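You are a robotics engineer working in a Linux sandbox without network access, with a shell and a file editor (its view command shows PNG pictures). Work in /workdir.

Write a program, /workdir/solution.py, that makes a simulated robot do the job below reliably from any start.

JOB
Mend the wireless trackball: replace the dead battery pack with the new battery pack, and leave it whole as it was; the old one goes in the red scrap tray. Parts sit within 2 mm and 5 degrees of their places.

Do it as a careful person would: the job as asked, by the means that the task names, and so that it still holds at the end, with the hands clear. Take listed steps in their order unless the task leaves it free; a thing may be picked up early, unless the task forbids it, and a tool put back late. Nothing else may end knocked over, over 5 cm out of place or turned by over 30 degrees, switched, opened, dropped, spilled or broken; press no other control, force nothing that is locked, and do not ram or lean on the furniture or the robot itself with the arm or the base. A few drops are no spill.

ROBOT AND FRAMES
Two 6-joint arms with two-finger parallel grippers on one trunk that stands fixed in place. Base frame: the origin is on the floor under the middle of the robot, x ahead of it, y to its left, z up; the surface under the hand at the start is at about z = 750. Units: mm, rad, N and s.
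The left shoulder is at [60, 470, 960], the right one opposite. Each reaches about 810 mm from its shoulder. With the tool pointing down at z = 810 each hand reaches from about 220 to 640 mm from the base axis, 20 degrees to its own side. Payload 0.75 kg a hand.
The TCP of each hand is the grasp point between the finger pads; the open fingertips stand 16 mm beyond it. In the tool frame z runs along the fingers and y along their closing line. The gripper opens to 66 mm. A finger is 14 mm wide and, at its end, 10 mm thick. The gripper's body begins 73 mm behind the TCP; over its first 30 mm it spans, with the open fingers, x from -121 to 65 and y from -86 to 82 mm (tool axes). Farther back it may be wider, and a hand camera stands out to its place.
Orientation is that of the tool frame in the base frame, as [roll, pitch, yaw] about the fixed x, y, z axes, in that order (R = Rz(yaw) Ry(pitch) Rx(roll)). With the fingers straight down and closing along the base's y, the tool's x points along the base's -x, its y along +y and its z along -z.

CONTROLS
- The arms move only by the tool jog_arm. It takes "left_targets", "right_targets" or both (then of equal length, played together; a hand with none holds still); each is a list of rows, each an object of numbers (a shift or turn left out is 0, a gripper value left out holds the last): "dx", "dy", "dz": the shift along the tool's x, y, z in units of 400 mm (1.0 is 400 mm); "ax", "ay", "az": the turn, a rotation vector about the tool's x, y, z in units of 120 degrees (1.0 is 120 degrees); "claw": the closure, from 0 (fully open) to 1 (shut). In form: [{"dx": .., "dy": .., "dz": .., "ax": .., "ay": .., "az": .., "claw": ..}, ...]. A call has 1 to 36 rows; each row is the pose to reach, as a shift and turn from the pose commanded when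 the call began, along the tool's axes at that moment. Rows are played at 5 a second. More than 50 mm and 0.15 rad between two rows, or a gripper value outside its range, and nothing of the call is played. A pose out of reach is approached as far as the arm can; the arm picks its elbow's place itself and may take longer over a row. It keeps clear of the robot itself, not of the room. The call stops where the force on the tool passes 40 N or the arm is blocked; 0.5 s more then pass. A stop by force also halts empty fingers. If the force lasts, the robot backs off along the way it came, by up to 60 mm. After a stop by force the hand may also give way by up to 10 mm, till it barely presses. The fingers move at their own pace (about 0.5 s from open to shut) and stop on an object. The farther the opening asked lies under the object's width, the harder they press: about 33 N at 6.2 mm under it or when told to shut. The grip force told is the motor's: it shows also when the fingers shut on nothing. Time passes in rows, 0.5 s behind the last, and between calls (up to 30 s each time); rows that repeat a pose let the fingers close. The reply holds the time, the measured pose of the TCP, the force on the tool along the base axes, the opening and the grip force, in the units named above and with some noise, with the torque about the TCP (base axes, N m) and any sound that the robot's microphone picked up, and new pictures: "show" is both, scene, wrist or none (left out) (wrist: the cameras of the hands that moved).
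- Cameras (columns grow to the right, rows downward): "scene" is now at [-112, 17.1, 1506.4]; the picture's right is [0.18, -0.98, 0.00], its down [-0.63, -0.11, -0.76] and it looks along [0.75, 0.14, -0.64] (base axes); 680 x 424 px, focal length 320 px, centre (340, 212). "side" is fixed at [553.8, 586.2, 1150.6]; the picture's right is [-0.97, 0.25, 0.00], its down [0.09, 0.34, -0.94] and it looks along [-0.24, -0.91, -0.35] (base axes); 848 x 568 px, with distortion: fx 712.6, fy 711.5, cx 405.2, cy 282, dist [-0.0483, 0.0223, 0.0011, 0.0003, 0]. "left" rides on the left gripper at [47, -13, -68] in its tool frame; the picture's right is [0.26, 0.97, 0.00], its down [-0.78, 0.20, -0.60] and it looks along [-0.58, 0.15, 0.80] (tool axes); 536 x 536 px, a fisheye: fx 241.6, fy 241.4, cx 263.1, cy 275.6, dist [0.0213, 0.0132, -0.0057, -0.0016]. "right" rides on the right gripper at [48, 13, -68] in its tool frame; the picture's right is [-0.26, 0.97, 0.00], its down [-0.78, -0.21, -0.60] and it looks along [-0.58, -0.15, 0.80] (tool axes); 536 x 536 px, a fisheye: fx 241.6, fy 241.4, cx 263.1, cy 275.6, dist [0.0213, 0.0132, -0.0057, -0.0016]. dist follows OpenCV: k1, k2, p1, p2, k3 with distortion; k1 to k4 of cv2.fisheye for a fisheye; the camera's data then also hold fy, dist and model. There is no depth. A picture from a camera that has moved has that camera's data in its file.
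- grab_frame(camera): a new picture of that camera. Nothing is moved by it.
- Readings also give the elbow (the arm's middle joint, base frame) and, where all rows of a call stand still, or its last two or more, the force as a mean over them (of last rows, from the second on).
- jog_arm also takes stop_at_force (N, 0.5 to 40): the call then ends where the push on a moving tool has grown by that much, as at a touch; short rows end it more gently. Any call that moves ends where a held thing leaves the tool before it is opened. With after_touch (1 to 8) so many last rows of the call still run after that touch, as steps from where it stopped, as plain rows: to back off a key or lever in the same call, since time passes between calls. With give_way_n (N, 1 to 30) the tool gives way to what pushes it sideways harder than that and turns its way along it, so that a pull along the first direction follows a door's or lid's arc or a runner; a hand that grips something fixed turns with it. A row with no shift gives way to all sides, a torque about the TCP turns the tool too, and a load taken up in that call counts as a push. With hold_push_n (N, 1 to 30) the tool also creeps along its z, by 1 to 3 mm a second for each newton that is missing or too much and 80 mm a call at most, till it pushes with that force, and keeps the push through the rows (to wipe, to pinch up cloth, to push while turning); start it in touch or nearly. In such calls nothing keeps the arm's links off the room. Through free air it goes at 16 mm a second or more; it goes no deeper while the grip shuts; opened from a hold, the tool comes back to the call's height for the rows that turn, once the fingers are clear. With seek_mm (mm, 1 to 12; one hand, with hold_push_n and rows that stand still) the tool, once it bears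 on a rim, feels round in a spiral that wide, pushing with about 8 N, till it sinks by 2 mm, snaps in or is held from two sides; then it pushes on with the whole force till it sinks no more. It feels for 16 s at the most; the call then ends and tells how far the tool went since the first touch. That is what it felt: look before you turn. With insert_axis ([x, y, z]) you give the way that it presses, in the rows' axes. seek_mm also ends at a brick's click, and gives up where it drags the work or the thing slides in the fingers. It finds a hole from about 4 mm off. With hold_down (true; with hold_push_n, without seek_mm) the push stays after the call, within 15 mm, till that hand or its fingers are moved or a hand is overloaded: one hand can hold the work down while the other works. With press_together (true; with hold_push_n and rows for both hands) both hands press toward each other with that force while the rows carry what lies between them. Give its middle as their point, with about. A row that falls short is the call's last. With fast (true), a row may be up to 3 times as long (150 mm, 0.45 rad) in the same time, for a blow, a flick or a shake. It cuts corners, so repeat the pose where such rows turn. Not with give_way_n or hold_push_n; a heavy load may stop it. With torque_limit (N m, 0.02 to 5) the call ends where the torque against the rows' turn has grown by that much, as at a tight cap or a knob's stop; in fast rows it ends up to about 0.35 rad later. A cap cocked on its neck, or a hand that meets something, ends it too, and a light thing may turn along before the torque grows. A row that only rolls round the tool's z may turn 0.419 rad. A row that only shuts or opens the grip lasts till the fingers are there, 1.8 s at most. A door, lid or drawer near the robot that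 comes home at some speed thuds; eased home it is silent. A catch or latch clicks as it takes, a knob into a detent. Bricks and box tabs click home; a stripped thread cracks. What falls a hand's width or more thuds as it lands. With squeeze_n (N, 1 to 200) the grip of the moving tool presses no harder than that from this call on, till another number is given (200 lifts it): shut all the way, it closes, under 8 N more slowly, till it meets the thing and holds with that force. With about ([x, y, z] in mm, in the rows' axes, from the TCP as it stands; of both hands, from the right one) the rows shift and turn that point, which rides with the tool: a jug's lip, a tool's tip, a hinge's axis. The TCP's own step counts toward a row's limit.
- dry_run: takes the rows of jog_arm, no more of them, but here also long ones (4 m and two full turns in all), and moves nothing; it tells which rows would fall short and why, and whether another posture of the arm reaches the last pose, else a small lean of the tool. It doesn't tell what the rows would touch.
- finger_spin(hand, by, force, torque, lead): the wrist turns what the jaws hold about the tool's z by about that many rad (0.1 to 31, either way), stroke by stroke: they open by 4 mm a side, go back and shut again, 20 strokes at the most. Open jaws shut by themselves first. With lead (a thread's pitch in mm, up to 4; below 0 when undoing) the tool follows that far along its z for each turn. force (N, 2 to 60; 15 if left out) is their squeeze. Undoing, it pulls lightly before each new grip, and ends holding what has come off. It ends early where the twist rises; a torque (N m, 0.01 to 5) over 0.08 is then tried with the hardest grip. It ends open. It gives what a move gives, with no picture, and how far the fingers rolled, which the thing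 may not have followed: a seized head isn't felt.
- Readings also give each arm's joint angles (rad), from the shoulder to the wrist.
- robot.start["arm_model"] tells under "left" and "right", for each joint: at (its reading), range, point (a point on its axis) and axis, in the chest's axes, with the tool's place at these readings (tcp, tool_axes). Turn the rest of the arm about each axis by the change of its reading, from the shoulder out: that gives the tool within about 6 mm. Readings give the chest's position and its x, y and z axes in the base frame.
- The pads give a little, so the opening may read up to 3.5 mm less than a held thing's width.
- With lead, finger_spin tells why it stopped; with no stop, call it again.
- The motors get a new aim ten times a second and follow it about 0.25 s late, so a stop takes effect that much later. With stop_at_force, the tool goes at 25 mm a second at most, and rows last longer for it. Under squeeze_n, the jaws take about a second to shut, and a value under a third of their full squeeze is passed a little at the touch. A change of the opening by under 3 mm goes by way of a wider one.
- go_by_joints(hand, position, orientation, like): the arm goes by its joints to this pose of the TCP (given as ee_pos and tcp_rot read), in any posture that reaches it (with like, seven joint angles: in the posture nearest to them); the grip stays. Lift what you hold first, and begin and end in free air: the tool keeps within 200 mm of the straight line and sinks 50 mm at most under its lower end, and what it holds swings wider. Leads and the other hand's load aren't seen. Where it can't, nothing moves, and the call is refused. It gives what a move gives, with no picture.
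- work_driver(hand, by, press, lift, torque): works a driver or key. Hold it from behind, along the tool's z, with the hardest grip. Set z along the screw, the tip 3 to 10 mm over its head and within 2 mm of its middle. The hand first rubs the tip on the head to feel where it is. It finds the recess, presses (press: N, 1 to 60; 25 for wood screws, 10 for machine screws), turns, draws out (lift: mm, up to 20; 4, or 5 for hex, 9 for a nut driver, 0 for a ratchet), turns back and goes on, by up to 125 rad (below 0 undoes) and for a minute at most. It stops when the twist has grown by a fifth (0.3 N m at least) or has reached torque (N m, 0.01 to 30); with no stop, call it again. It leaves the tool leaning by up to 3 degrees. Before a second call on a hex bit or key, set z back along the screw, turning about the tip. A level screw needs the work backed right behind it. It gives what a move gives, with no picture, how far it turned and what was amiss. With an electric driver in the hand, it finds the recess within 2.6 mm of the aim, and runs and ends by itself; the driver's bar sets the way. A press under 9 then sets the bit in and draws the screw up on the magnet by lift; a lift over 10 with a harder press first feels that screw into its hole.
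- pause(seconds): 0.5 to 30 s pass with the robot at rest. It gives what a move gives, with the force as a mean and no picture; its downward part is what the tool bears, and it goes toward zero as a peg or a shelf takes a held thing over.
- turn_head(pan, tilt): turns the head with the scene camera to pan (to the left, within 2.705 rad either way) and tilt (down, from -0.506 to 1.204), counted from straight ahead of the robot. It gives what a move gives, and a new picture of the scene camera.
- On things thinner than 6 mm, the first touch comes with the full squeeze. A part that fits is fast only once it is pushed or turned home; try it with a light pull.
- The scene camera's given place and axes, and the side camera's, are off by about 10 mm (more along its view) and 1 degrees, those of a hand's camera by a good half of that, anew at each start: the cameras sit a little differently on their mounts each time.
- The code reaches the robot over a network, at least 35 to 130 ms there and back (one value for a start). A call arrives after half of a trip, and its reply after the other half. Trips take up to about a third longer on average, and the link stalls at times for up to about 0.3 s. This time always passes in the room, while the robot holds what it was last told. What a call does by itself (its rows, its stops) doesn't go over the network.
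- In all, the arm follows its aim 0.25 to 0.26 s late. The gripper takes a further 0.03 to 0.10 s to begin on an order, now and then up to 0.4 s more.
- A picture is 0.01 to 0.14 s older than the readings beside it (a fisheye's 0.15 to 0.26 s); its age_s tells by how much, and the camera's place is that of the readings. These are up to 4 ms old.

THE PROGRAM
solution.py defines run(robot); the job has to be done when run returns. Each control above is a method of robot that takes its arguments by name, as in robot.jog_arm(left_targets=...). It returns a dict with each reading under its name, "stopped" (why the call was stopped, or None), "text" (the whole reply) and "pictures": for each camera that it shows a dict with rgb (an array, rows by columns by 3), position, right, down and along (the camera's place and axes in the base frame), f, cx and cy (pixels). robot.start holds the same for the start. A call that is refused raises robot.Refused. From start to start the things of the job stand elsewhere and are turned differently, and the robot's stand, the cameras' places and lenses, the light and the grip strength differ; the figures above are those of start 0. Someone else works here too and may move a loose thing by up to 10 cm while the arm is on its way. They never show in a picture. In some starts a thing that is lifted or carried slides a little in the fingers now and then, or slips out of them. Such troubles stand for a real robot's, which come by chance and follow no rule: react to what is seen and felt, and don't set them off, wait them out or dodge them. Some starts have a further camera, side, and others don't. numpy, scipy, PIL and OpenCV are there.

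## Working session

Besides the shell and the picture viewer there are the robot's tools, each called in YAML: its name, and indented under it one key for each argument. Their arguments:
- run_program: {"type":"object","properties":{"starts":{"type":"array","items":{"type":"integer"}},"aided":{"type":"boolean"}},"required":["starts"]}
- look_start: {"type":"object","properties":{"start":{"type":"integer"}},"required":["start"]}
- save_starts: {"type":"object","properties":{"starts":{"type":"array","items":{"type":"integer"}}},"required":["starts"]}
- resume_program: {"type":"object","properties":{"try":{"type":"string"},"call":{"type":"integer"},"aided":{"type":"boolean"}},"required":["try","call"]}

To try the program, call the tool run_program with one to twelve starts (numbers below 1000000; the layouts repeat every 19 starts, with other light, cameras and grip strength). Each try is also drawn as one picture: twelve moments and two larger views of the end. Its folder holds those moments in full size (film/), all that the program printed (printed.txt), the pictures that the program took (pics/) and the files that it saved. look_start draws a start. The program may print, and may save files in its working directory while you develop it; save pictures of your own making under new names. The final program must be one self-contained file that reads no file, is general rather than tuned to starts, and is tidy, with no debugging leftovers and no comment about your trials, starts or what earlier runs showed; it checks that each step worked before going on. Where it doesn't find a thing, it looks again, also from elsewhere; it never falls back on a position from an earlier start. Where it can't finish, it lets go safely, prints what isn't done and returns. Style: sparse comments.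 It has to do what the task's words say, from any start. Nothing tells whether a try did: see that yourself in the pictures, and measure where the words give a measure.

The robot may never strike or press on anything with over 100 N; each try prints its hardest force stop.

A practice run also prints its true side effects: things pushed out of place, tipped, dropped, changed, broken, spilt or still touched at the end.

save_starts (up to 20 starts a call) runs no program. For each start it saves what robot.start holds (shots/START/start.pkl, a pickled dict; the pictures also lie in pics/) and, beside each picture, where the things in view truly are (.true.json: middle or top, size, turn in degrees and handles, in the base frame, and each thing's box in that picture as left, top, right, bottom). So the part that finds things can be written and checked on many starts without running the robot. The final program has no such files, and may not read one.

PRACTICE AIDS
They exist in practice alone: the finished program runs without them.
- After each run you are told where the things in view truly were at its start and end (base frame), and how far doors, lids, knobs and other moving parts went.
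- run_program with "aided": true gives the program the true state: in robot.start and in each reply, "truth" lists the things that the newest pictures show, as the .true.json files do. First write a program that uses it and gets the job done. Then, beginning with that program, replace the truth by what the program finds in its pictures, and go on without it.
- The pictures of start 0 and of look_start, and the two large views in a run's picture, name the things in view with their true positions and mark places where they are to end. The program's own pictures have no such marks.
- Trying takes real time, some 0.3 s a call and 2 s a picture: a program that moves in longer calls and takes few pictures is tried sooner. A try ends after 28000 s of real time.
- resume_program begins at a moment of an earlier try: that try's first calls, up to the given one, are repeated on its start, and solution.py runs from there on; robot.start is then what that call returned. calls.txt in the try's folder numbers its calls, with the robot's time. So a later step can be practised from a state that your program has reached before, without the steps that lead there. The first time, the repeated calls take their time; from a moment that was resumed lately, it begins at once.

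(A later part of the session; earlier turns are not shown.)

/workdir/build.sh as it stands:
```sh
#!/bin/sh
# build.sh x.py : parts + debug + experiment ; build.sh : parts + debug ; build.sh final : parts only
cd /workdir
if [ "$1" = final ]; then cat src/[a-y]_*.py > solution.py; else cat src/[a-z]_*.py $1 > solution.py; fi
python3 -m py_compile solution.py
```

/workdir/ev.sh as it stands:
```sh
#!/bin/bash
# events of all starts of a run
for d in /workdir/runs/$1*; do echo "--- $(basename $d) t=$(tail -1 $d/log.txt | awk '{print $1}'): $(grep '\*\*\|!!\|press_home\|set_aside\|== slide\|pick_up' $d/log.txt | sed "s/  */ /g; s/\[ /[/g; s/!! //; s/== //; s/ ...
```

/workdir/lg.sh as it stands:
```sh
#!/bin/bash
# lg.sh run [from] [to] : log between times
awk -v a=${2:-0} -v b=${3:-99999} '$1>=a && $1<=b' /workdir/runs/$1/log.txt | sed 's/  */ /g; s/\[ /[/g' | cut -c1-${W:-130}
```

View /workdir/v/a.png

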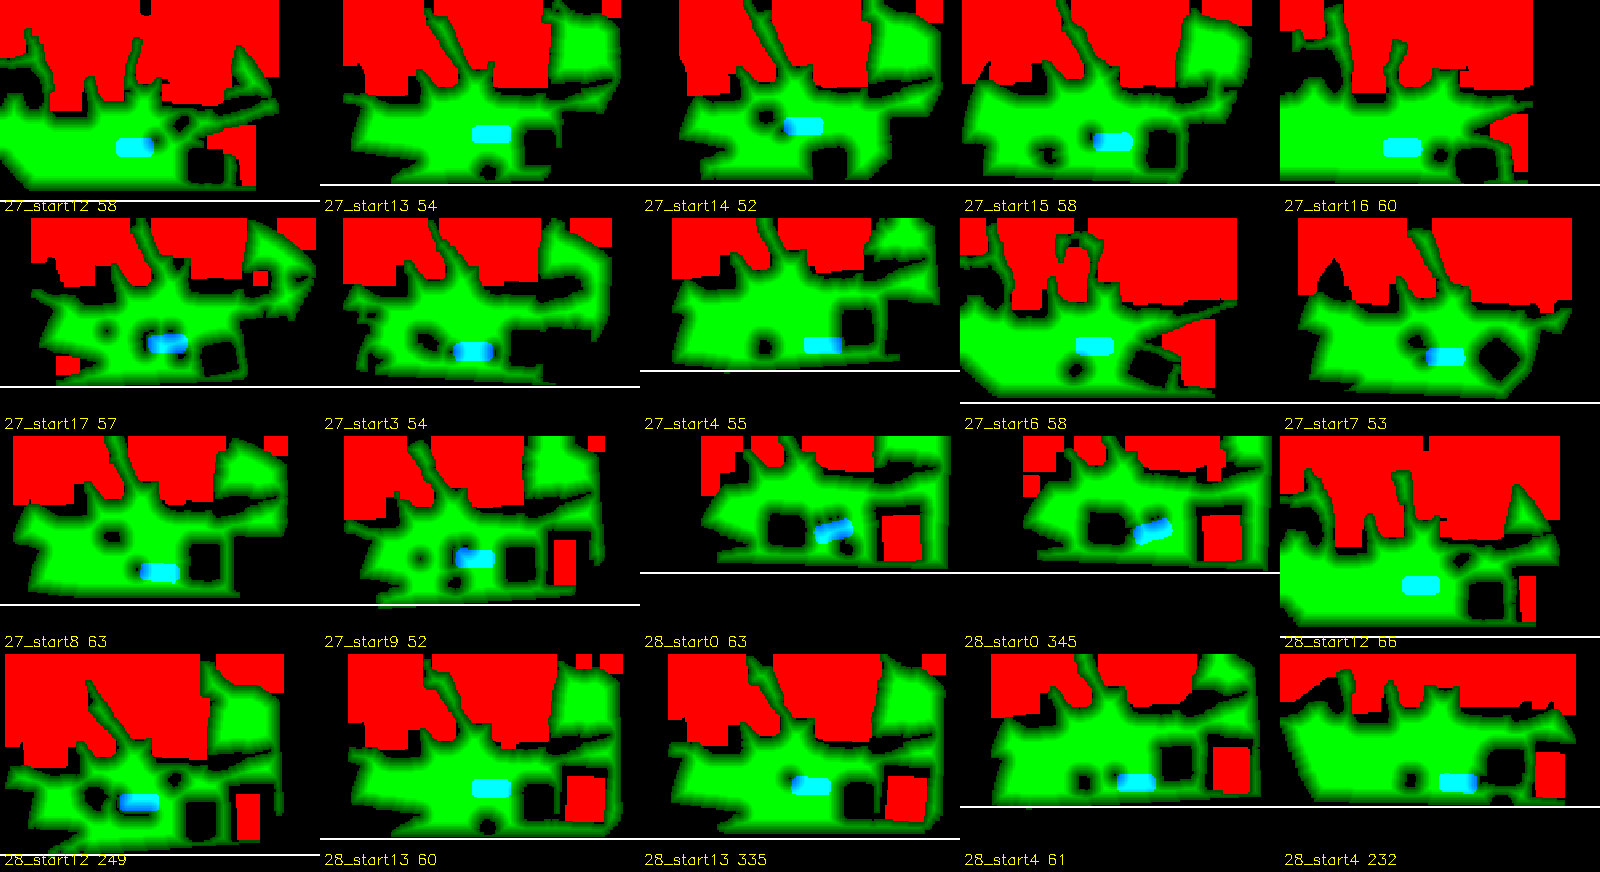

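```bash
cd /workdir; W=130 ./lg.sh 028_start0 196 218 | cut -c1-120; echo; W=130 ./lg.sh 028_start12 288 336 | cut -c1-120
```

```text
 196.2 move r [507.8 -135.2 801.8] err [0.5 -1.4 -4.2] [-0.3 0.1 0.1] Fz -4.0 op 22.9 push 0
 198.4 move l [481.2 -39.6 859.8] err [1.1 0.7 2.6] [-0.3 -0. -0.2] Fz -4.0 op 36.0 
 199.8 move l [481.5 -38.7 879.9] err [0.3 0.8 -0.1] [0.2 -0.1 0.1] Fz -4.0 op 36.0 
 203.9 move l [259.1 398.8 997.9] err [-0.9 -1.2 -2.1] [-0.6 0.2 -0.3] Fz 1.0 op 66.1 
 205.5 move r [507.6 -135.7 822.4] err [-1.5 -1.2 -5.2] [-0.3 0.5 -0.1] Fz -4.0 op 22.9 
 205.5 sight r trackball [496.8 -102.3 750. ] [0. 0. 18.] q [0.96] #34 0.2s b [0 0 5 -64 -18 -23]
 205.5 feel [0.1 -1.8 1.7] [-180. -8. 89.] q 0.92 #35
 205.5 == lay_in_tray right
 208.9 move r [501.9 41.3 852.8] err [2.4 -3.3 0.9] [-0.1 -0.2 0. ] Fz 1.0 op 22.9 
 208.9 feel [0.1 -1.4 1.3] [180. -10. 89.] q 0.80 #36
 208.9 search [498. 51.] 130 ['0.33 (498,39) 175', '0.19 (549,-34) 162'] 0.4s
 208.9 sight r scrap tray [498.8 34.9 750. ] [0. 0. 177.] q [0.37, 0.93, 0.92] #37 0.5s b [0 -2 4 -64 -20 -20]
 211.7 move r [502.1 29.2 806.7] err [1.3 0.7 1.8] [0.1 -0.2 -0.2] Fz 2.0 op 22.9 
 211.7 sight r scrap tray [496.9 34.7 750. ] [0. 0. 177.] q [0.95] #38 0.1s b [0 -2 5 -63 -14 -13]
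 211.7 feel [-0.1 -1.7 1. ] [-180. -9. 88.] q 0.95 #39
 214.1 move r [499.4 28.1 782.3] err [0.5 -0.1 1.6] [0.1 0.2 -0.4] Fz 5.0 op 22.9 push 0
 215.7 grip r (32.9,) 32.8 [499.1 28.4 782.3]
 217.2 move r [500.1 29.6 828.3] err [1. 1.2 3.3] [0.1 0.1 -0. ] Fz -3.0 op 32.8 
 217.2 == locate scrap tray

 291.5 move r [337.1 81.1 837.3] err [1.4 1.8 0.9] [0.4 -0.5 0.3] Fz 1.0 op 23.3 
 291.5 feel [-0.7 -0.3 2. ] [180. -18. -90.] q 0.92 #50
 291.5 sight r trackball [334.3 61.8 750. ] [0. 0. -179.] q [0.93] #51 0.2s b [0 8 -15 28 23 30]
 293.5 move r [333.1 76.1 817.9] err [-1.5 -2.6 -4.1] [-0.8 0.4 0.2] Fz -2.0 op 23.3 
 293.5 sight r trackball [333.1 63.3 750. ] [0. 0. -178.] q [0.82] #52 0.2s b [0 9 -15 34 19 30]
 293.5 feel [-0.4 0.8 -0.1] [-180. -12. -90.] q 0.95 #53
 293.5 !! shifted new pack [-0.3 -1.1 2.3] [-6.1 0.6 -0.3]
 295.8 move r [332.8 79.1 798.7] err [-0.3 -1.5 0.2] [0. 0.1 -0.3] Fz 1.0 op 23.3 
 295.8 sight r trackball [332.8 63.1 750. ] [0. 0. -178.] q [0.93] #54 0.2s b [0 8 -15 33 19 30]
 295.8 feel [-0.4 0.8 -0.2] [-179. -12. -90.] q 0.93 #55
 297.9 move r [333.5 82.9 786.7] err [0.6 2.5 -0.7] [0.2 -0.2 0. ] Fz 1.0 op 23.3 
 297.9 sight r trackball [332.7 63.4 750. ] [0. 0. -178.] q [0.89] #56 0.2s b [0 8 -15 32 18 30]
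 297.9 feel [-0.4 0.1 1.2] [-179. -16. -90.] q 0.94 #57
 300.2 move r [331.9 79.4 787. ] err [-1. -1.1 -1.4] [-0.2 0.2 0.1] Fz -4.0 op 23.3 
 300.2 sight r trackball [332.5 64.6 750. ] [0. 0. -178.] q [0.86] #58 0.2s b [0 8 -15 32 18 30]
 300.2 feel [-0.5 0.6 0.4] [-180. -13. -90.] q 0.93 #59
 302.3 move r [331.8 80.2 788. ] err [-0.8 -1.7 0.2] [-0.4 -0.1 0.2] Fz 1.0 op 23.3 
 302.3 sight r trackball [332.6 64.5 750. ] [0. 0. -178.] q [0.86] #60 0.2s b [0 8 -15 32 18 30]
 302.3 feel [-0.5 0.4 0.7] [-180. -14. -90.] q 0.95 #61
 305.5 move r [332.5 81.6 781.2] err [-0.1 -0.2 0.1] [-0. 0. 0.1] Fz 16.0 op 23.1 push 12
 306.5 sight r trackball [333.4 64.7 750. ] [0. 0. -178.] q [0.83] #62 0.2s b [0 8 -15 32 18 29]
 306.5 feel [-0.6 0.2 1.1] [180. -15. -90.] q 0.94 #63
 306.5 seated True [0.8 1.1 0.5] [1.2 -0.5 0.3] q 0.94 #64
 308.6 grip r (33.3,) 33.1 [333.3 81.8 782. ]
 310.3 move r [333.2 80.8 825.3] err [-0.1 -0.9 0.3] [-0.1 -0.1 -0.1] Fz -2.0 op 33.1 
 310.3 sight r trackball [333.8 65.2 750. ] [0. 0. -178.] q [0.93] #65 0.2s b [0 8 -15 33 17 31]
 310.3 == press_home new pack
 310.3 == locate trackball left
 312.6 move r [332.7 80.6 881.1] err [-0.3 -0.4 1.1] [-0.2 0.2 -0.2] Fz -4.0 op 33.1 
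 316.7 move r [257.9 -398.6 1001. ] err [-2.1 1.4 1. ] [0.4 -0.2 -0.2] Fz 2.0 op 65.8 
 319.6 move l [300.6 115.6 997.2] err [1.8 -1.4 -2.8] [0.2 0.3 -0.2] Fz -2.0 op 66.0 
 319.6 search [334. 65.] 150 ['0.65 (338,57) -175', '0.33 (365,15) 67'] 0.6s
 319.6 sight l trackball [336.2 58.3 750. ] [0. 0. -179.] q [0.86, 0.85, 0.85] #66 0.9s b [0 -3 14 -1 5 26]
 322.6 move l [320. 84.9 880. ] err [1.9 -0.4 -0. ] [-0.1 0.2 -0.2] Fz 2.0 op 66.0 
 322.6 sight l trackball [338.2 61.5 750. ] [0. 0. -178.] q [0.96] #67 0.2s b [0 -6 15 -13 9 33]
 322.6 sight l trackball [338.8 62. 750. ] [0. 0. -179.] q [0.93] #68 0.2s b [0 -6 15 -15 10 34]
 322.6 seated True [-0.7 0.3 0. ] [0.9 1.7 0.5] q 0.87 #69
 325.5 move l [340.4 83.7 888. ] err [2. 1.8 0.4] [-0. -0.1 0.6] Fz -1.0 op 66.0 
 325.5 sight l trackball [337.7 62. 750. ] [0. 0. -179.] q [0.92] #70 0.2s b [0 -7 15 -13 13 30]
 327.8 move l [336.4 80. 833.1] err [-0.8 -2. 0.5] [-0.3 -0.3 0. ] Fz 3.0 op 3.2 
 327.8 sight l trackball [337.9 59.4 750. ] [0. 0. -179.] q [0.89] #71 0.2s b [0 -5 13 -12 6 33]
 330.0 move l [338. 79.8 804.4] err [0.6 0.4 0.8] [-0.2 -0.1 -0.2] Fz 3.0 op 3.2 
 330.0 sight l trackball [339.3 57.6 750. ] [0. 0. -178.] q [0.85] #72 0.2s b [0 -4 11 -12 -1 36]
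 332.5 move l [338.4 78.5 791.7] err [-0.3 0.9 0.1] [-0.1 -0. -0.4] Fz 2.0 op 3.2 
 334.2 !! snap 
 334.2 move l [339. 77.3 789. ] err [0.4 -0.4 1.5] [0.1 -0.1 0. ] Fz 4.0 op 3.2 push 0
 335.9 move l [339. 78.3 821.9] err [0. 1. -3.1] [0.1 -0.2 -0. ] Fz -4.0 op 3.2 
 335.9 == pick_up cover
 335.9 == locate cover
```

```bash
cd /workdir; ./build.sh; echo ok
```

```text
ok
```

run_program:
  starts: [4,12,5,11,18,1,2,10]

```text
start 4: the program ran to its end; ended at 568 s after 327 calls; force stops 0; side effects: none; picture: runs/029_start4/film.png
truly, at the start (base frame, mm): wireless trackball middle [450.0, -55.0, 772.0], turned -88.0 degrees; new battery pack middle [397.0, 98.0, 757.0], turned 83.0 degrees; palm cover middle [419.0, -56.0, 775.0], turned -88.0 degrees; red scrap tray top [440.0, -185.0, 754.0], turned -90.0 degrees; scrap tray middle [440.0, -185.0, 760.0], turned -90.0 degrees; instruction card middle [432.0, -350.0, 751.0], turned -97.0 degrees; sponge middle [618.0, 225.0, 766.0]; lid middle [720.0, -5.0, 960.0], turned -90.0 degrees; mug middle [660.0, 95.0, 797.0], turned -150.0 degrees; water bottle middle [720.0, -5.0, 856.0], turned -90.0 degrees
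truly, at the end (base frame, mm): wireless trackball middle [450.0, -55.0, 772.0], turned -83.0 degrees; new battery pack middle [426.0, -58.0, 765.0], turned -83.0 degrees; palm cover middle [419.0, -59.0, 775.0], turned -84.0 degrees; dead battery pack middle [440.0, -184.0, 761.0], turned -2.0 degrees; red scrap tray top [440.0, -185.0, 754.0], turned -90.0 degrees; instruction card middle [432.0, -350.0, 751.0], turned -97.0 degrees; scrap tray middle [440.0, -185.0, 760.0], turned -90.0 degrees
truly, parts that move: top pedestal drawer slides from 0 (shut) to 455 (open) mm: 0 at the start, 0 to 0 on the way, 0 at the end; print button slides from 0 (shut) to 2 (open) mm: -0 at the start, -0 to -0 on the way, -0 at the end; red game controller right stick turns from -22 (shut) to 22 (open) degrees: 0 at the start, 0 to 0 on the way, 0 at the end; red game controller button 3 slides from 0 (shut) to 2 (open) mm: -0 at the start, -0 to -0 on the way, -0 at the end; red game controller button 2 slides from 0 (shut) to 2 (open) mm: -0 at the start, -0 to -0 on the way, -0 at the end; red game controller button 4 slides from 0 (shut) to 2 (open) mm: -0 at the start, -0 to -0 on the way, -0 at the end
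Done.

start 12: the program ran to its end; ended at 479 s after 255 calls; force stops 0; side effects: none; picture: runs/029_start12/film.png
truly, at the start (base frame, mm): wireless trackball middle [297.0, 78.0, 772.0], turned -96.0 degrees; new battery pack middle [413.0, -62.0, 757.0], turned 47.0 degrees; palm cover middle [266.0, 81.0, 775.0], turned -96.0 degrees; red scrap tray top [290.0, -135.0, 754.0], turned -90.0 degrees; scrap tray middle [290.0, -135.0, 760.0], turned -90.0 degrees; lid middle [570.0, 45.0, 960.0], turned -90.0 degrees; sponge middle [468.0, 275.0, 766.0]; mug middle [510.0, 145.0, 797.0], turned -150.0 degrees; print button middle [582.0, 254.0, 803.0], slid to -0.0 (shut 0.0, open 2.0); instruction card middle [308.0, -302.0, 751.0], turned -89.0 degrees; water bottle middle [570.0, 45.0, 856.0], turned -90.0 degrees; cross screwdriver middle [475.0, -265.0, 765.0], turned -76.0 degrees; game case middle [550.0, -86.0, 785.0], turned -101.0 degrees; red game controller button 3 middle [530.0, 393.0, 791.0], slid to -0.0 (shut 0.0, open 2.0); red game controller button 2 middle [541.0, 382.0, 789.0], slid to -0.0 (shut 0.0, open 2.0); red game controller right stick middle [521.0, 419.0, 801.0], turned to 0.0 degrees (shut -22.0, open 22.0)
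truly, at the end (base frame, mm): wireless trackball middle [296.0, 80.0, 772.0], turned -97.0 degrees; new battery pack middle [272.0, 83.0, 765.0], turned -97.0 degrees; palm cover middle [265.0, 84.0, 775.0], turned -96.0 degrees; dead battery pack middle [293.0, -136.0, 761.0], turned 164.0 degrees; red scrap tray top [290.0, -137.0, 754.0], turned -90.0 degrees; instruction card middle [308.0, -302.0, 751.0], turned -89.0 degrees; red game controller right stick middle [521.0, 419.0, 801.0], turned to 0.0 degrees (shut -22.0, open 22.0); sponge middle [468.0, 275.0, 766.0]; red game controller direction pad middle [520.0, 471.0, 794.0], slid to -0.0 (shut 0.0, open 2.0); red game controller middle [507.0, 445.0, 771.0], turned -90.0 degrees; cross screwdriver middle [475.0, -265.0, 765.0], turned -76.0 degrees; red game controller left stick middle [544.0, 497.0, 796.0], turned to 0.0 degrees (shut -22.0, open 22.0); scrap tray middle [290.0, -137.0, 760.0], turned -90.0 degrees; marker pen middle [475.0, 610.0, 759.0], turned -102.0 degrees; print button middle [582.0, 254.0, 803.0], slid to -0.0 (shut 0.0, open 2.0); mug middle [510.0, 145.0, 797.0], turned -150.0 degrees
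truly, parts that move: print button slides from 0 (shut) to 2 (open) mm: -0 at the start, -0 to -0 on the way, -0 at the end; red game controller button 3 slides from 0 (shut) to 2 (open) mm: -0 at the start, -0 to -0 on the way, -0 at the end; red game controller button 2 slides from 0 (shut) to 2 (open) mm: -0 at the start, -0 to -0 on the way, -0 at the end; red game controller right stick turns from -22 (shut) to 22 (open) degrees: 0 at the start, 0 to 0 on the way, 0 at the end; red game controller button 1 slides from 0 (shut) to 2 (open) mm: -0 at the start, -0 to -0 on the way, -0 at the end; label printer lid turns from 0 (shut) to 105 (open) degrees: -0 at the start, -0 to -0 on the way, -0 at the end; red game controller direction pad slides from 0 (shut) to 2 (open) mm: -0 at the start, -0 to -0 on the way, -0 at the end; red game controller left stick turns from -22 (shut) to 22 (open) degrees: 0 at the start, 0 to 0 on the way, 0 at the end
Done.

start 5: the program ran to its end; ended at 558 s after 295 calls; force stops 0; side effects: none; picture: runs/029_start5/film.png
truly, at the start (base frame, mm): wireless trackball middle [481.0, -56.0, 772.0], turned -88.0 degrees; new battery pack middle [518.0, 12.0, 757.0], turned -159.0 degrees; palm cover middle [450.0, -58.0, 775.0], turned -88.0 degrees; red scrap tray top [440.0, -185.0, 754.0], turned -90.0 degrees; scrap tray middle [440.0, -185.0, 760.0], turned -90.0 degrees; sponge middle [618.0, 225.0, 766.0]; mug middle [660.0, 95.0, 797.0], turned -150.0 degrees; instruction card middle [473.0, -332.0, 751.0], turned -94.0 degrees; lid middle [720.0, -5.0, 960.0], turned -90.0 degrees; water bottle middle [720.0, -5.0, 856.0], turned -90.0 degrees; print button middle [732.0, 204.0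, 803.0], slid to -0.0 (shut 0.0, open 2.0)
truly, at the end (base frame, mm): wireless trackball middle [401.0, -71.0, 772.0], turned -90.0 degrees; new battery pack middle [377.0, -71.0, 765.0], turned -89.0 degrees; palm cover middle [371.0, -71.0, 775.0], turned -90.0 degrees; dead battery pack middle [439.0, -183.0, 761.0], turned -1.0 degrees; red scrap tray top [440.0, -185.0, 754.0], turned -90.0 degrees; instruction card middle [473.0, -332.0, 751.0], turned -94.0 degrees; scrap tray middle [440.0, -185.0, 760.0], turned -90.0 degrees; cross screwdriver middle [625.0, -315.0, 765.0], turned -76.0 degrees
truly, parts that move: print button slides from 0 (shut) to 2 (open) mm: -0 at the start, -0 to -0 on the way, -0 at the end; top pedestal drawer slides from 0 (shut) to 455 (open) mm: 0 at the start, 0 to 0 on the way, 0 at the end; red game controller right stick turns from -22 (shut) to 22 (open) degrees: 0 at the start, 0 to 0 on the way, 0 at the end; red game controller button 3 slides from 0 (shut) to 2 (open) mm: -0 at the start, -0 to -0 on the way, -0 at the end; red game controller button 2 slides from 0 (shut) to 2 (open) mm: -0 at the start, -0 to -0 on the way, -0 at the end; red game controller button 4 slides from 0 (shut) to 2 (open) mm: -0 at the start, -0 to -0 on the way, -0 at the end; red game controller home button slides from 0 (shut) to 2 (open) mm: -0 at the start, -0 to -0 on the way, -0 at the end
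Done.

start 11: the program ran to its end; ended at 510 s after 284 calls; force stops 0; side effects: none; picture: runs/029_start11/film.png
truly, at the start (base frame, mm): wireless trackball middle [326.0, -31.0, 772.0], turned -54.0 degrees; new battery pack middle [303.0, 225.0, 757.0], turned -38.0 degrees; palm cover middle [301.0, -49.0, 775.0], turned -54.0 degrees; red scrap tray top [267.0, 99.0, 754.0], turned 3.0 degrees; instruction card middle [349.0, -232.0, 751.0], turned -110.0 degrees; cross screwdriver middle [525.0, -265.0, 765.0], turned -76.0 degrees; game case middle [600.0, -86.0, 785.0], turned -101.0 degrees; game case middle [600.0, -83.0, 771.0], turned -84.0 degrees; lid middle [620.0, 45.0, 960.0], turned -90.0 degrees; game case middle [600.0, -80.0, 757.0], turned -95.0 degrees; scrap tray middle [267.0, 99.0, 760.0], turned 3.0 degrees; sponge middle [518.0, 275.0, 766.0]; mug middle [560.0, 145.0, 797.0], turned -150.0 degrees; water bottle middle [620.0, 45.0, 856.0], turned -90.0 degrees; print button middle [632.0, 254.0, 803.0], slid to -0.0 (shut 0.0, open 2.0); red game controller button 2 middle [591.0, 382.0, 789.0], slid to -0.0 (shut 0.0, open 2.0)
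truly, at the end (base frame, mm): wireless trackball middle [328.0, -33.0, 772.0], turned -60.0 degrees; new battery pack middle [308.0, -45.0, 765.0], turned -59.0 degrees; palm cover middle [302.0, -48.0, 775.0], turned -61.0 degrees; dead battery pack middle [268.0, 99.0, 761.0], turned 4.0 degrees; red scrap tray top [267.0, 99.0, 754.0], turned 3.0 degrees; instruction card middle [349.0, -232.0, 751.0], turned -110.0 degrees; sponge middle [518.0, 275.0, 766.0]; red game controller right stick middle [571.0, 419.0, 801.0], turned to 0.0 degrees (shut -22.0, open 22.0); cross screwdriver middle [525.0, -265.0, 765.0], turned -76.0 degrees; scrap tray middle [267.0, 99.0, 760.0], turned 3.0 degrees; red game controller button 3 middle [580.0, 393.0, 791.0], slid to -0.0 (shut 0.0, open 2.0); red game controller middle [557.0, 445.0, 771.0], turned -90.0 degrees; red game controller button 4 middle [591.0, 404.0, 789.0], slid to -0.0 (shut 0.0, open 2.0); red game controller button 2 middle [591.0, 382.0, 789.0], slid to -0.0 (shut 0.0, open 2.0); red game controller button 1 middle [602.0, 393.0, 787.0], slid to -0.0 (shut 0.0, open 2.0); red game controller left stick middle [594.0, 497.0, 796.0], turned to 0.0 degrees (shut -22.0, open 22.0)
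truly, parts that move: print button slides from 0 (shut) to 2 (open) mm: -0 at the start, -0 to -0 on the way, -0 at the end; red game controller button 2 slides from 0 (shut) to 2 (open) mm: -0 at the start, -0 to -0 on the way, -0 at the end; red game controller right stick turns from -22 (shut) to 22 (open) degrees: 0 at the start, 0 to 0 on the way, 0 at the end; red game controller button 1 slides from 0 (shut) to 2 (open) mm: -0 at the start, -0 to -0 on the way, -0 at the end; label printer lid turns from 0 (shut) to 105 (open) degrees: -0 at the start, -0 to -0 on the way, -0 at the end; red game controller left stick turns from -22 (shut) to 22 (open) degrees: 0 at the start, 0 to 0 on the way, 0 at the end; red game controller right shoulder button slides from 0 (shut) to 2 (open) mm: -0 at the start, -0 to -0 on the way, -0 at the end; red game controller right trigger button slides from 0 (shut) to 4 (open) mm: -0 at the start, -0 to -0 on the way, -0 at the end
Done.

start 18: the program ran to its end; ended at 631 s after 369 calls; force stops 0; side effects: none; picture: runs/029_start18/film.png
truly, at the start (base frame, mm): wireless trackball middle [448.0, 96.0, 772.0], turned -15.0 degrees; new battery pack middle [536.0, -37.0, 757.0], turned -53.0 degrees; palm cover middle [440.0, 67.0, 775.0], turned -15.0 degrees; red scrap tray top [460.0, -195.0, 754.0], turned 19.0 degrees; scrap tray middle [460.0, -195.0, 760.0], turned 19.0 degrees; lid middle [720.0, -55.0, 960.0], turned -90.0 degrees; water bottle middle [720.0, -55.0, 856.0], turned -90.0 degrees; game case middle [700.0, -186.0, 785.0], turned -101.0 degrees; instruction card middle [446.0, -406.0, 751.0], turned -91.0 degrees; game case middle [700.0, -183.0, 771.0], turned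 -84.0 degrees; mug middle [660.0, 45.0, 797.0], turned -150.0 degrees; game case middle [700.0, -180.0, 757.0], turned -95.0 degrees; cross screwdriver middle [625.0, -365.0, 765.0], turned -76.0 degrees; sponge middle [618.0, 175.0, 766.0]
truly, at the end (base frame, mm): wireless trackball middle [444.0, 98.0, 772.0], turned -16.0 degrees; new battery pack middle [438.0, 75.0, 765.0], turned -16.0 degrees; palm cover middle [436.0, 68.0, 775.0], turned -16.0 degrees; dead battery pack middle [459.0, -193.0, 761.0], turned 3.0 degrees; red scrap tray top [460.0, -195.0, 754.0], turned 19.0 degrees; instruction card middle [446.0, -406.0, 751.0], turned -91.0 degrees; scrap tray middle [460.0, -195.0, 760.0], turned 19.0 degrees; cross screwdriver middle [625.0, -365.0, 765.0], turned -76.0 degrees; marker pen middle [625.0, 510.0, 759.0], turned -102.0 degrees
truly, parts that move: top pedestal drawer slides from 0 (shut) to 455 (open) mm: 0 at the start, 0 to 0 on the way, 0 at the end; red game controller right stick turns from -22 (shut) to 22 (open) degrees: 0 at the start, 0 to 0 on the way, 0 at the end; print button slides from 0 (shut) to 2 (open) mm: -0 at the start, -0 to -0 on the way, -0 at the end; red game controller direction pad slides from 0 (shut) to 2 (open) mm: -0 at the start, -0 to -0 on the way, -0 at the end; label printer lid turns from 0 (shut) to 105 (open) degrees: -0 at the start, -0 to -0 on the way, -0 at the end; red game controller button 3 slides from 0 (shut) to 2 (open) mm: -0 at the start, -0 to -0 on the way, -0 at the end; red game controller button 2 slides from 0 (shut) to 2 (open) mm: -0 at the start, -0 to -0 on the way, -0 at the end; red game controller button 4 slides from 0 (shut) to 2 (open) mm: -0 at the start, -0 to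 -0 on the way, -0 at the end
While closing the cover: the right hand cannot reach [384. -39. 822.]
While closing the cover: the trackball is not to be seen
Done.

start 1: the program ran to its end; ended at 684 s after 392 calls; force stops 0; side effects: none; picture: runs/029_start1/film.png
truly, at the start (base frame, mm): wireless trackball middle [448.0, 42.0, 772.0], turned -95.0 degrees; new battery pack middle [335.0, 37.0, 757.0], turned -126.0 degrees; palm cover middle [417.0, 44.0, 775.0], turned -95.0 degrees; red scrap tray top [390.0, -135.0, 754.0], turned -90.0 degrees; scrap tray middle [390.0, -135.0, 760.0], turned -90.0 degrees; instruction card middle [391.0, -284.0, 751.0], turned -106.0 degrees; lid middle [670.0, 45.0, 960.0], turned -90.0 degrees; mug middle [610.0, 145.0, 797.0], turned -150.0 degrees
truly, at the end (base frame, mm): wireless trackball middle [445.0, 48.0, 772.0], turned -96.0 degrees; new battery pack middle [421.0, 51.0, 765.0], turned -96.0 degrees; palm cover middle [415.0, 51.0, 775.0], turned -96.0 degrees; dead battery pack middle [391.0, -134.0, 761.0], turned 0.0 degrees; red scrap tray top [390.0, -135.0, 754.0], turned -90.0 degrees; instruction card middle [391.0, -284.0, 751.0], turned -106.0 degrees; scrap tray middle [390.0, -135.0, 760.0], turned -90.0 degrees; sponge middle [568.0, 275.0, 766.0]; red game controller right stick middle [621.0, 419.0, 801.0], turned to 0.0 degrees (shut -22.0, open 22.0); cross screwdriver middle [575.0, -265.0, 765.0], turned -76.0 degrees; red game controller direction pad middle [619.0, 471.0, 794.0], slid to -0.0 (shut 0.0, open 2.0); red game controller middle [607.0, 445.0, 771.0], turned -90.0 degrees; red game controller left stick middle [644.0, 497.0, 796.0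], turned to 0.0 degrees (shut -22.0, open 22.0)
truly, parts that move: red game controller right stick turns from -22 (shut) to 22 (open) degrees: 0 at the start, 0 to 0 on the way, 0 at the end; red game controller direction pad slides from 0 (shut) to 2 (open) mm: -0 at the start, -0 to -0 on the way, -0 at the end; red game controller left stick turns from -22 (shut) to 22 (open) degrees: 0 at the start, 0 to 0 on the way, 0 at the end; print button slides from 0 (shut) to 2 (open) mm: -0 at the start, -0 to -0 on the way, -0 at the end; red game controller button 2 slides from 0 (shut) to 2 (open) mm: -0 at the start, -0 to -0 on the way, -0 at the end; red game controller right trigger button slides from 0 (shut) to 4 (open) mm: -0 at the start, -0 to -0 on the way, -0 at the end; label printer lid turns from 0 (shut) to 105 (open) degrees: -0 at the start, -0 to -0 on the way, -0 at the end; red game controller button 3 slides from 0 (shut) to 2 (open) mm: -0 at the start, -0 to -0 on the way, -0 at the end
While taking off the cover: the left hand cannot reach [441.   4. 777.]
Done.

start 2: the program ran to its end; ended at 528 s after 266 calls; force stops 0; side effects: none; picture: runs/029_start2/film.png
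truly, at the start (base frame, mm): wireless trackball middle [401.0, 5.0, 772.0], turned -91.0 degrees; new battery pack middle [318.0, 109.0, 757.0], turned -27.0 degrees; palm cover middle [370.0, 6.0, 775.0], turned -91.0 degrees; red scrap tray top [390.0, -135.0, 754.0], turned -90.0 degrees; scrap tray middle [390.0, -135.0, 760.0], turned -90.0 degrees; instruction card middle [432.0, -303.0, 751.0], turned -91.0 degrees; lid middle [670.0, 45.0, 960.0], turned -90.0 degrees; cross screwdriver middle [575.0, -265.0, 765.0], turned -76.0 degrees; game case middle [650.0, -86.0, 785.0], turned -101.0 degrees; game case middle [650.0, -83.0, 771.0], turned -84.0 degrees; water bottle middle [670.0, 45.0, 856.0], turned -90.0 degrees; game case middle [650.0, -80.0, 757.0], turned -95.0 degrees; mug middle [610.0, 145.0, 797.0], turned -150.0 degrees
truly, at the end (base frame, mm): wireless trackball middle [405.0, 17.0, 772.0], turned -91.0 degrees; new battery pack middle [381.0, 18.0, 765.0], turned -91.0 degrees; palm cover middle [374.0, 18.0, 775.0], turned -91.0 degrees; dead battery pack middle [390.0, -134.0, 761.0], turned 2.0 degrees; red scrap tray top [390.0, -135.0, 754.0], turned -90.0 degrees; instruction card middle [432.0, -303.0, 751.0], turned -91.0 degrees; scrap tray middle [390.0, -135.0, 760.0], turned -90.0 degrees; sponge middle [568.0, 275.0, 766.0]; red game controller right stick middle [621.0, 419.0, 801.0], turned to 0.0 degrees (shut -22.0, open 22.0); red game controller direction pad middle [620.0, 471.0, 794.0], slid to -0.0 (shut 0.0, open 2.0); red game controller middle [607.0, 445.0, 771.0], turned -90.0 degrees; cross screwdriver middle [575.0, -265.0, 765.0], turned -76.0 degrees; red game controller left stick middle [644.0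, 497.0, 796.0], turned to 0.0 degrees (shut -22.0, open 22.0); marker pen middle [575.0, 610.0, 759.0], turned -102.0 degrees
truly, parts that move: red game controller right stick turns from -22 (shut) to 22 (open) degrees: 0 at the start, 0 to 0 on the way, 0 at the end; red game controller left stick turns from -22 (shut) to 22 (open) degrees: 0 at the start, 0 to 0 on the way, 0 at the end; red game controller direction pad slides from 0 (shut) to 2 (open) mm: -0 at the start, -0 to -0 on the way, -0 at the end; print button slides from 0 (shut) to 2 (open) mm: -0 at the start, -0 to -0 on the way, -0 at the end; red game controller button 2 slides from 0 (shut) to 2 (open) mm: -0 at the start, -0 to -0 on the way, -0 at the end; label printer lid turns from 0 (shut) to 105 (open) degrees: -0 at the start, -0 to -0 on the way, -0 at the end; red game controller button 3 slides from 0 (shut) to 2 (open) mm: -0 at the start, -0 to -0 on the way, -0 at the end; top pedestal drawer slides from 0 (shut) to 455 (open) mm: 0 at the start, 0 to 0 on the way, 0 at the end
Done.

start 10: the program ran to its end; ended at 758 s after 406 calls; force stops 0; side effects: none; picture: runs/029_start10/film.png
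truly, at the start (base frame, mm): wireless trackball middle [346.0, -65.0, 772.0], turned -131.0 degrees; new battery pack middle [231.0, -43.0, 757.0], turned -88.0 degrees; palm cover middle [323.0, -45.0, 775.0], turned -131.0 degrees; red scrap tray top [290.0, -185.0, 754.0], turned -90.0 degrees; instruction card middle [327.0, -317.0, 751.0], turned -91.0 degrees; scrap tray middle [290.0, -185.0, 760.0], turned -90.0 degrees; cross screwdriver middle [475.0, -315.0, 765.0], turned -76.0 degrees; lid middle [570.0, -5.0, 960.0], turned -90.0 degrees; mug middle [510.0, 95.0, 797.0], turned -150.0 degrees; water bottle middle [570.0, -5.0, 856.0], turned -90.0 degrees; game case middle [550.0, -136.0, 785.0], turned -101.0 degrees; game case middle [550.0, -133.0, 771.0], turned -84.0 degrees; game case middle [550.0, -130.0, 757.0], turned -95.0 degrees; sponge middle [468.0, 225.0, 766.0]; print button middle [582.0, 204.0, 803.0], slid to -0.0 (shut 0.0, open 2.0); desk lamp middle [701.0, -340.0, 978.0], turned -90.0 degrees
truly, at the end (base frame, mm): wireless trackball middle [268.0, 62.0, 772.0], turned 18.0 degrees; new battery pack middle [231.0, -43.0, 757.0], turned -88.0 degrees; palm cover middle [277.0, 32.0, 775.0], turned 18.0 degrees; red scrap tray top [290.0, -185.0, 754.0], turned -90.0 degrees; instruction card middle [327.0, -317.0, 751.0], turned -91.0 degrees; cross screwdriver middle [475.0, -315.0, 765.0], turned -76.0 degrees; scrap tray middle [290.0, -185.0, 760.0], turned -90.0 degrees; red game controller right stick middle [521.0, 369.0, 801.0], turned to 0.0 degrees (shut -22.0, open 22.0); red game controller direction pad middle [520.0, 421.0, 794.0], slid to -0.0 (shut 0.0, open 2.0); red game controller middle [507.0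, 395.0, 771.0], turned -90.0 degrees; red game controller left stick middle [544.0, 447.0, 796.0], turned to 0.0 degrees (shut -22.0, open 22.0); sponge middle [468.0, 225.0, 766.0]; marker pen middle [475.0, 560.0, 759.0], turned -102.0 degrees; clone button middle [560.0, 500.0, 811.0], slid to -0.0 (shut 0.0, open 2.0); print button middle [582.0, 204.0, 803.0], slid to -0.0 (shut 0.0, open 2.0); drive duplicator middle [600.0, 550.0, 779.0], turned -90.0 degrees
truly, parts that move: print button slides from 0 (shut) to 2 (open) mm: -0 at the start, -0 to -0 on the way, -0 at the end; red game controller right stick turns from -22 (shut) to 22 (open) degrees: 0 at the start, 0 to 0 on the way, 0 at the end; red game controller direction pad slides from 0 (shut) to 2 (open) mm: -0 at the start, -0 to -0 on the way, -0 at the end; red game controller button 3 slides from 0 (shut) to 2 (open) mm: -0 at the start, -0 to -0 on the way, -0 at the end; red game controller left stick turns from -22 (shut) to 22 (open) degrees: 0 at the start, 0 to 0 on the way, 0 at the end; red game controller button 4 slides from 0 (shut) to 2 (open) mm: -0 at the start, -0 to -0 on the way, -0 at the end; red game controller button 2 slides from 0 (shut) to 2 (open) mm: -0 at the start, -0 to -0 on the way, -0 at the end; clone button slides from 0 (shut) to 2 (open) mm: -0 at the start, -0 to -0 on the way, -0 at the end
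While taking off the cover: the left hand cannot reach [240. 124. 856.]
While taking off the cover: the left hand cannot reach [237. 124. 856.]
While taking off the cover: the left hand cannot reach [236. 126. 856.]
While taking off the cover: the left hand cannot reach [237. 126. 856.]
While taking off the cover: the left hand cannot reach [237. 128. 856.]
While taking off the cover: the left hand cannot reach [235. 129. 856.]
While taking off the cover: the left hand cannot reach [235. 130. 856.]
While taking off the cover: the left hand cannot reach [235. 131. 856.]
While taking off the cover: the left hand cannot reach [235. 132. 856.]
While taking off the cover: the left hand cannot reach [235. 133. 856.]
While taking off the cover: the left hand cannot reach [235. 134. 856.]
While taking off the cover: the left hand cannot reach [235. 134. 856.]
While taking off the cover: the left hand cannot reach [236. 136. 856.]
While taking off the cover: the left hand cannot reach [235. 136. 856.]
While taking off the cover: the left hand cannot reach [235. 137. 856.]
While taking off the cover: the left hand cannot reach [234. 137. 856.]
Not done: taking off the cover, scrapping the dead pack, fitting the new pack, closing the cover, putting the trackball back, checking the cover
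```

```bash
cd /workdir; W=60 ./ev.sh 029 | cut -c1-650; for s in 10 1; do echo; W=130 ./lg.sh 029_start$s 0 135 | grep -v search | grep 'station\|TROUBLE\|== \|grip' | head -24 | tr '\n' ';'; done; echo; W=130 ./lg.sh 029_start10 100 135 | grep -v search | head -30
```

```text
--- 029_start1 t=684.3:  39 slide left; 61 ** TROUBLE the left hand cannot reach [441. 4. 777.]; 82 slide right; 197 pop ; 209 set_aside right; 310 pop ; 341 pick_up new pack; 421 set_aside left; 467 pick_up new pack; 532 press_home new pack; 543 snap ; 547 pick_up cover; 624 snap ; 648 slide left;
--- 029_start10 t=758.4:  39 slide right; 143 ** TROUBLE the left hand cannot reach [240. 124. 856.]; 182 ** TROUBLE the left hand cannot reach [237. 124. 856.]; 223 ** TROUBLE the left hand cannot reach [236. 126. 856.]; 266 ** TROUBLE the left hand cannot reach [237. 126. 856.]; 307 ** TROUBLE the left hand cannot reach [237. 128. 856.]; 347 ** TROUBLE the left hand cannot reach [235. 129. 856.]; 386 ** TROUBLE the left hand cannot reach [235. 130. 856.]; 426 ** TROUBLE the left hand cannot reach [235. 131. 856.]; 465 ** TROUBLE the left hand cannot reach [235. 132. 856.]; 505 ** TROUBLE the left hand cannot reach [235. 133. 856.]; 546 ** T
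--- 029_start11 t=509.6:  36 slide right; 153 pop ; 164 set_aside right; 249 pop ; 265 shifted dead pack [-0.3 -2.3 -1.5] [-9.3 0.3 0.5]; 268 shifted dead pack [0.1 1.6 1.4] [7.8 0. -0.5]; 285 pick_up new pack; 342 press_home new pack; 367 snap ; 369 pick_up cover; 417 snap ; 438 slide right; 476 slide right;
--- 029_start12 t=479.0:  41 slide left; 148 pop ; 160 set_aside left; 227 pop ; 265 pick_up new pack; 317 shifted new pack [0.7 2.3 -3.4] [7.6 0.1 0.2]; 327 shifted new pack [-0.3 -2. 4.4] [-9. 0.1 -0.2]; 346 press_home new pack; 371 snap ; 373 pick_up cover; 420 snap ; 444 slide left;
--- 029_start18 t=630.9:  43 slide left; 165 pop ; 177 set_aside right; 243 pop ; 270 shifted dead pack [-0.3 -2.4 -2.9] [-9.5 -0.1 0.2]; 273 shifted dead pack [0.1 1.4 1.6] [7.7 0.1 -0.3]; 288 pick_up new pack; 334 shifted new pack [0.1 0.2 1.1] [8.4 0.3 -0.1]; 338 press_home new pack; 379 shifted new pack [0. 3.2 5.7] [9.9 -0.2 -0.4]; 392 press_home new pack; 403 snap ; 405 pick_up cover; 431 ** TROUBLE the right hand cannot reach [384. -39. 822.]; 431 unsuited [0.1 7.4 -5.7] [180. -8. 90.]; 431 set_aside right; 467 ** TROUBLE the trackball is not to be seen; 467 unsuited [0.1 7.4 -5.7] [180. -8. 90.]; 467 set_aside right; 524 pick_up cover
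--- 029_start2 t=528.3:  41 slide left; 159 pop ; 168 set_aside right; 184 shifted cover [-0.3 -4. -2.3] [4.9 -0.1 -0.2]; 260 pop ; 294 pick_up new pack; 364 press_home new pack; 393 snap ; 395 pick_up cover; 447 snap ; 473 slide left;
--- 029_start4 t=568.2:  38 slide right; 142 pop ; 154 set_aside right; 221 pop ; 255 pick_up new pack; 314 unsuited [-0.1 0.3 -2.6] [180. 1. 90.]; 314 set_aside left; 332 pick_up new pack; 385 shifted new pack [0. 0.8 -5.1] [3.9 0.3 -0.1]; 387 unsuited [-0.2 0.2 4.1] [-179. 17. -90.]; 389 set_aside right; 421 pick_up new pack; 462 snap ; 466 pick_up cover; 509 snap ; 531 slide right;
--- 029_start5 t=557.7:  38 slide right; 155 pop ; 167 set_aside right; 237 pop ; 279 pick_up new pack; 330 unsuited [0. -1.1 -2.3] [-179. 29. -90.]; 330 set_aside left; 344 pick_up new pack; 420 press_home new pack; 431 snap ; 434 pick_up cover; 481 snap ; 505 slide right;

 0.0 == begin; 10.5 == locate scrap tray; 21.0 == set_up; 21.0 == locate trackball ; 31.3 == survey right; 39.6 station right [261.6 67. 750. ] [0. 0. 15.] False; 39.6 == slide right; 64.7 grip r (0, 12) 56.1 [346.9 -58.6 772.6]; 75.9 grip r (66.1,) 66.0 [259.5 68.9 773.1]; 77.7 == set_up; 77.7 == locate trackball right; 84.5 == survey right; 92.0 station right [261.2 62.4 750. ] [0. 0. 15.] True; 92.0 == pull cover; 92.0 == locate trackball left; 115.9 == locate trackball right;
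 0.0 == begin; 11.3 == locate scrap tray; 18.9 == set_up; 18.9 == locate trackball ; 31.4 == survey left; 39.0 station right [430.5 11.3 750. ] [0. 0. 0.] False; 39.0 == slide left; 61.3 grip l (0, 12) 56.1 [460.9 42.5 776.6]; 61.3 ** TROUBLE the left hand cannot reach [441. 4. 777.]; 61.3 == recover; 63.0 grip l (66.1,) 65.6 [460. 42.7 775.2]; 64.8 == set_up; 64.8 == locate trackball right; 75.8 == survey right; 82.9 station right [412.2 -0.2 750. ] [0. 0. 0.] False; 82.9 == slide right; 82.9 == locate trackball left; 119.7 grip l (0, 12) 56.4 [450.3 51.1 770.1]; 126.6 grip l (66.4,) 65.9 [404.9 13.9 766.4]; 128.4 == set_up; 128.4 == locate trackball right;
 108.5 move r [260.2 -400.6 1001.7] err [0.2 -0.6 1.7] [0. -0.6 -0.1] Fz 2.0 op 66.0 
 111.4 move l [233.8 119. 998.7] err [0.3 0.5 -1.3] [0.2 0.1 0.2] Fz -2.0 op 66.1 
 111.4 sight l trackball [271.1 49.6 750. ] [0. 0. 18.] q [0.5, 0.95, 0.94] #11 2.6s b [0 5 6 7 -7 0]
 115.9 move l [256.7 78.7 880.2] err [0.2 0.1 0.2] [-0.1 -0.1 -0.2] Fz 0.0 op 66.1 
 115.9 sight l trackball [264.3 49.2 750. ] [0. 0. 18.] q [0.98] #12 0.4s b [0 0 6 24 0 0]
 115.9 == locate trackball right
 119.6 move l [260.7 398.2 1002.3] err [0.7 -1.8 2.3] [-0.4 -0.3 0.1] Fz -2.0 op 66.1 
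 123.2 move r [238.2 -9.7 998.8] err [-3.2 -0.8 -1.2] [-0.2 0.1 -0.1] Fz -3.0 op 66.0 
 123.2 sight r trackball [262.6 62.1 750. ] [0. 0. 15.] q [0.94] #13 0.3s b [0 10 -14 56 10 -2]
 125.5 move r [251.1 32. 879.6] err [0.1 0.3 -0.4] [-0.1 -0.1 0.5] Fz -1.0 op 66.0 
 125.5 sight r trackball [258.1 61.6 750. ] [0. 0. 15.] q [0.97] #14 0.5s b [0 5 -13 61 22 -3]
 131.7 move r [264.3 37.7 879.7] err [-0.1 -0.4 -2.3] [-0.1 0.2 -0.6] Fz -1.0 op 66.0 
 131.7 sight r trackball [259.1 58.7 750. ] [0. 0. 16.] q [0.97] #15 0.5s b [0 5 -12 48 26 -13]
 134.1 move r [265.5 36.5 829.3] err [-0.2 1.2 2.2] [-0.2 -0.4 0.2] Fz 3.0 op 66.0 
 134.1 sight r trackball [260.1 59. 750. ] [0. 0. 16.] q [0.98] #16 0.6s b [0 3 -12 45 26 -16]
```

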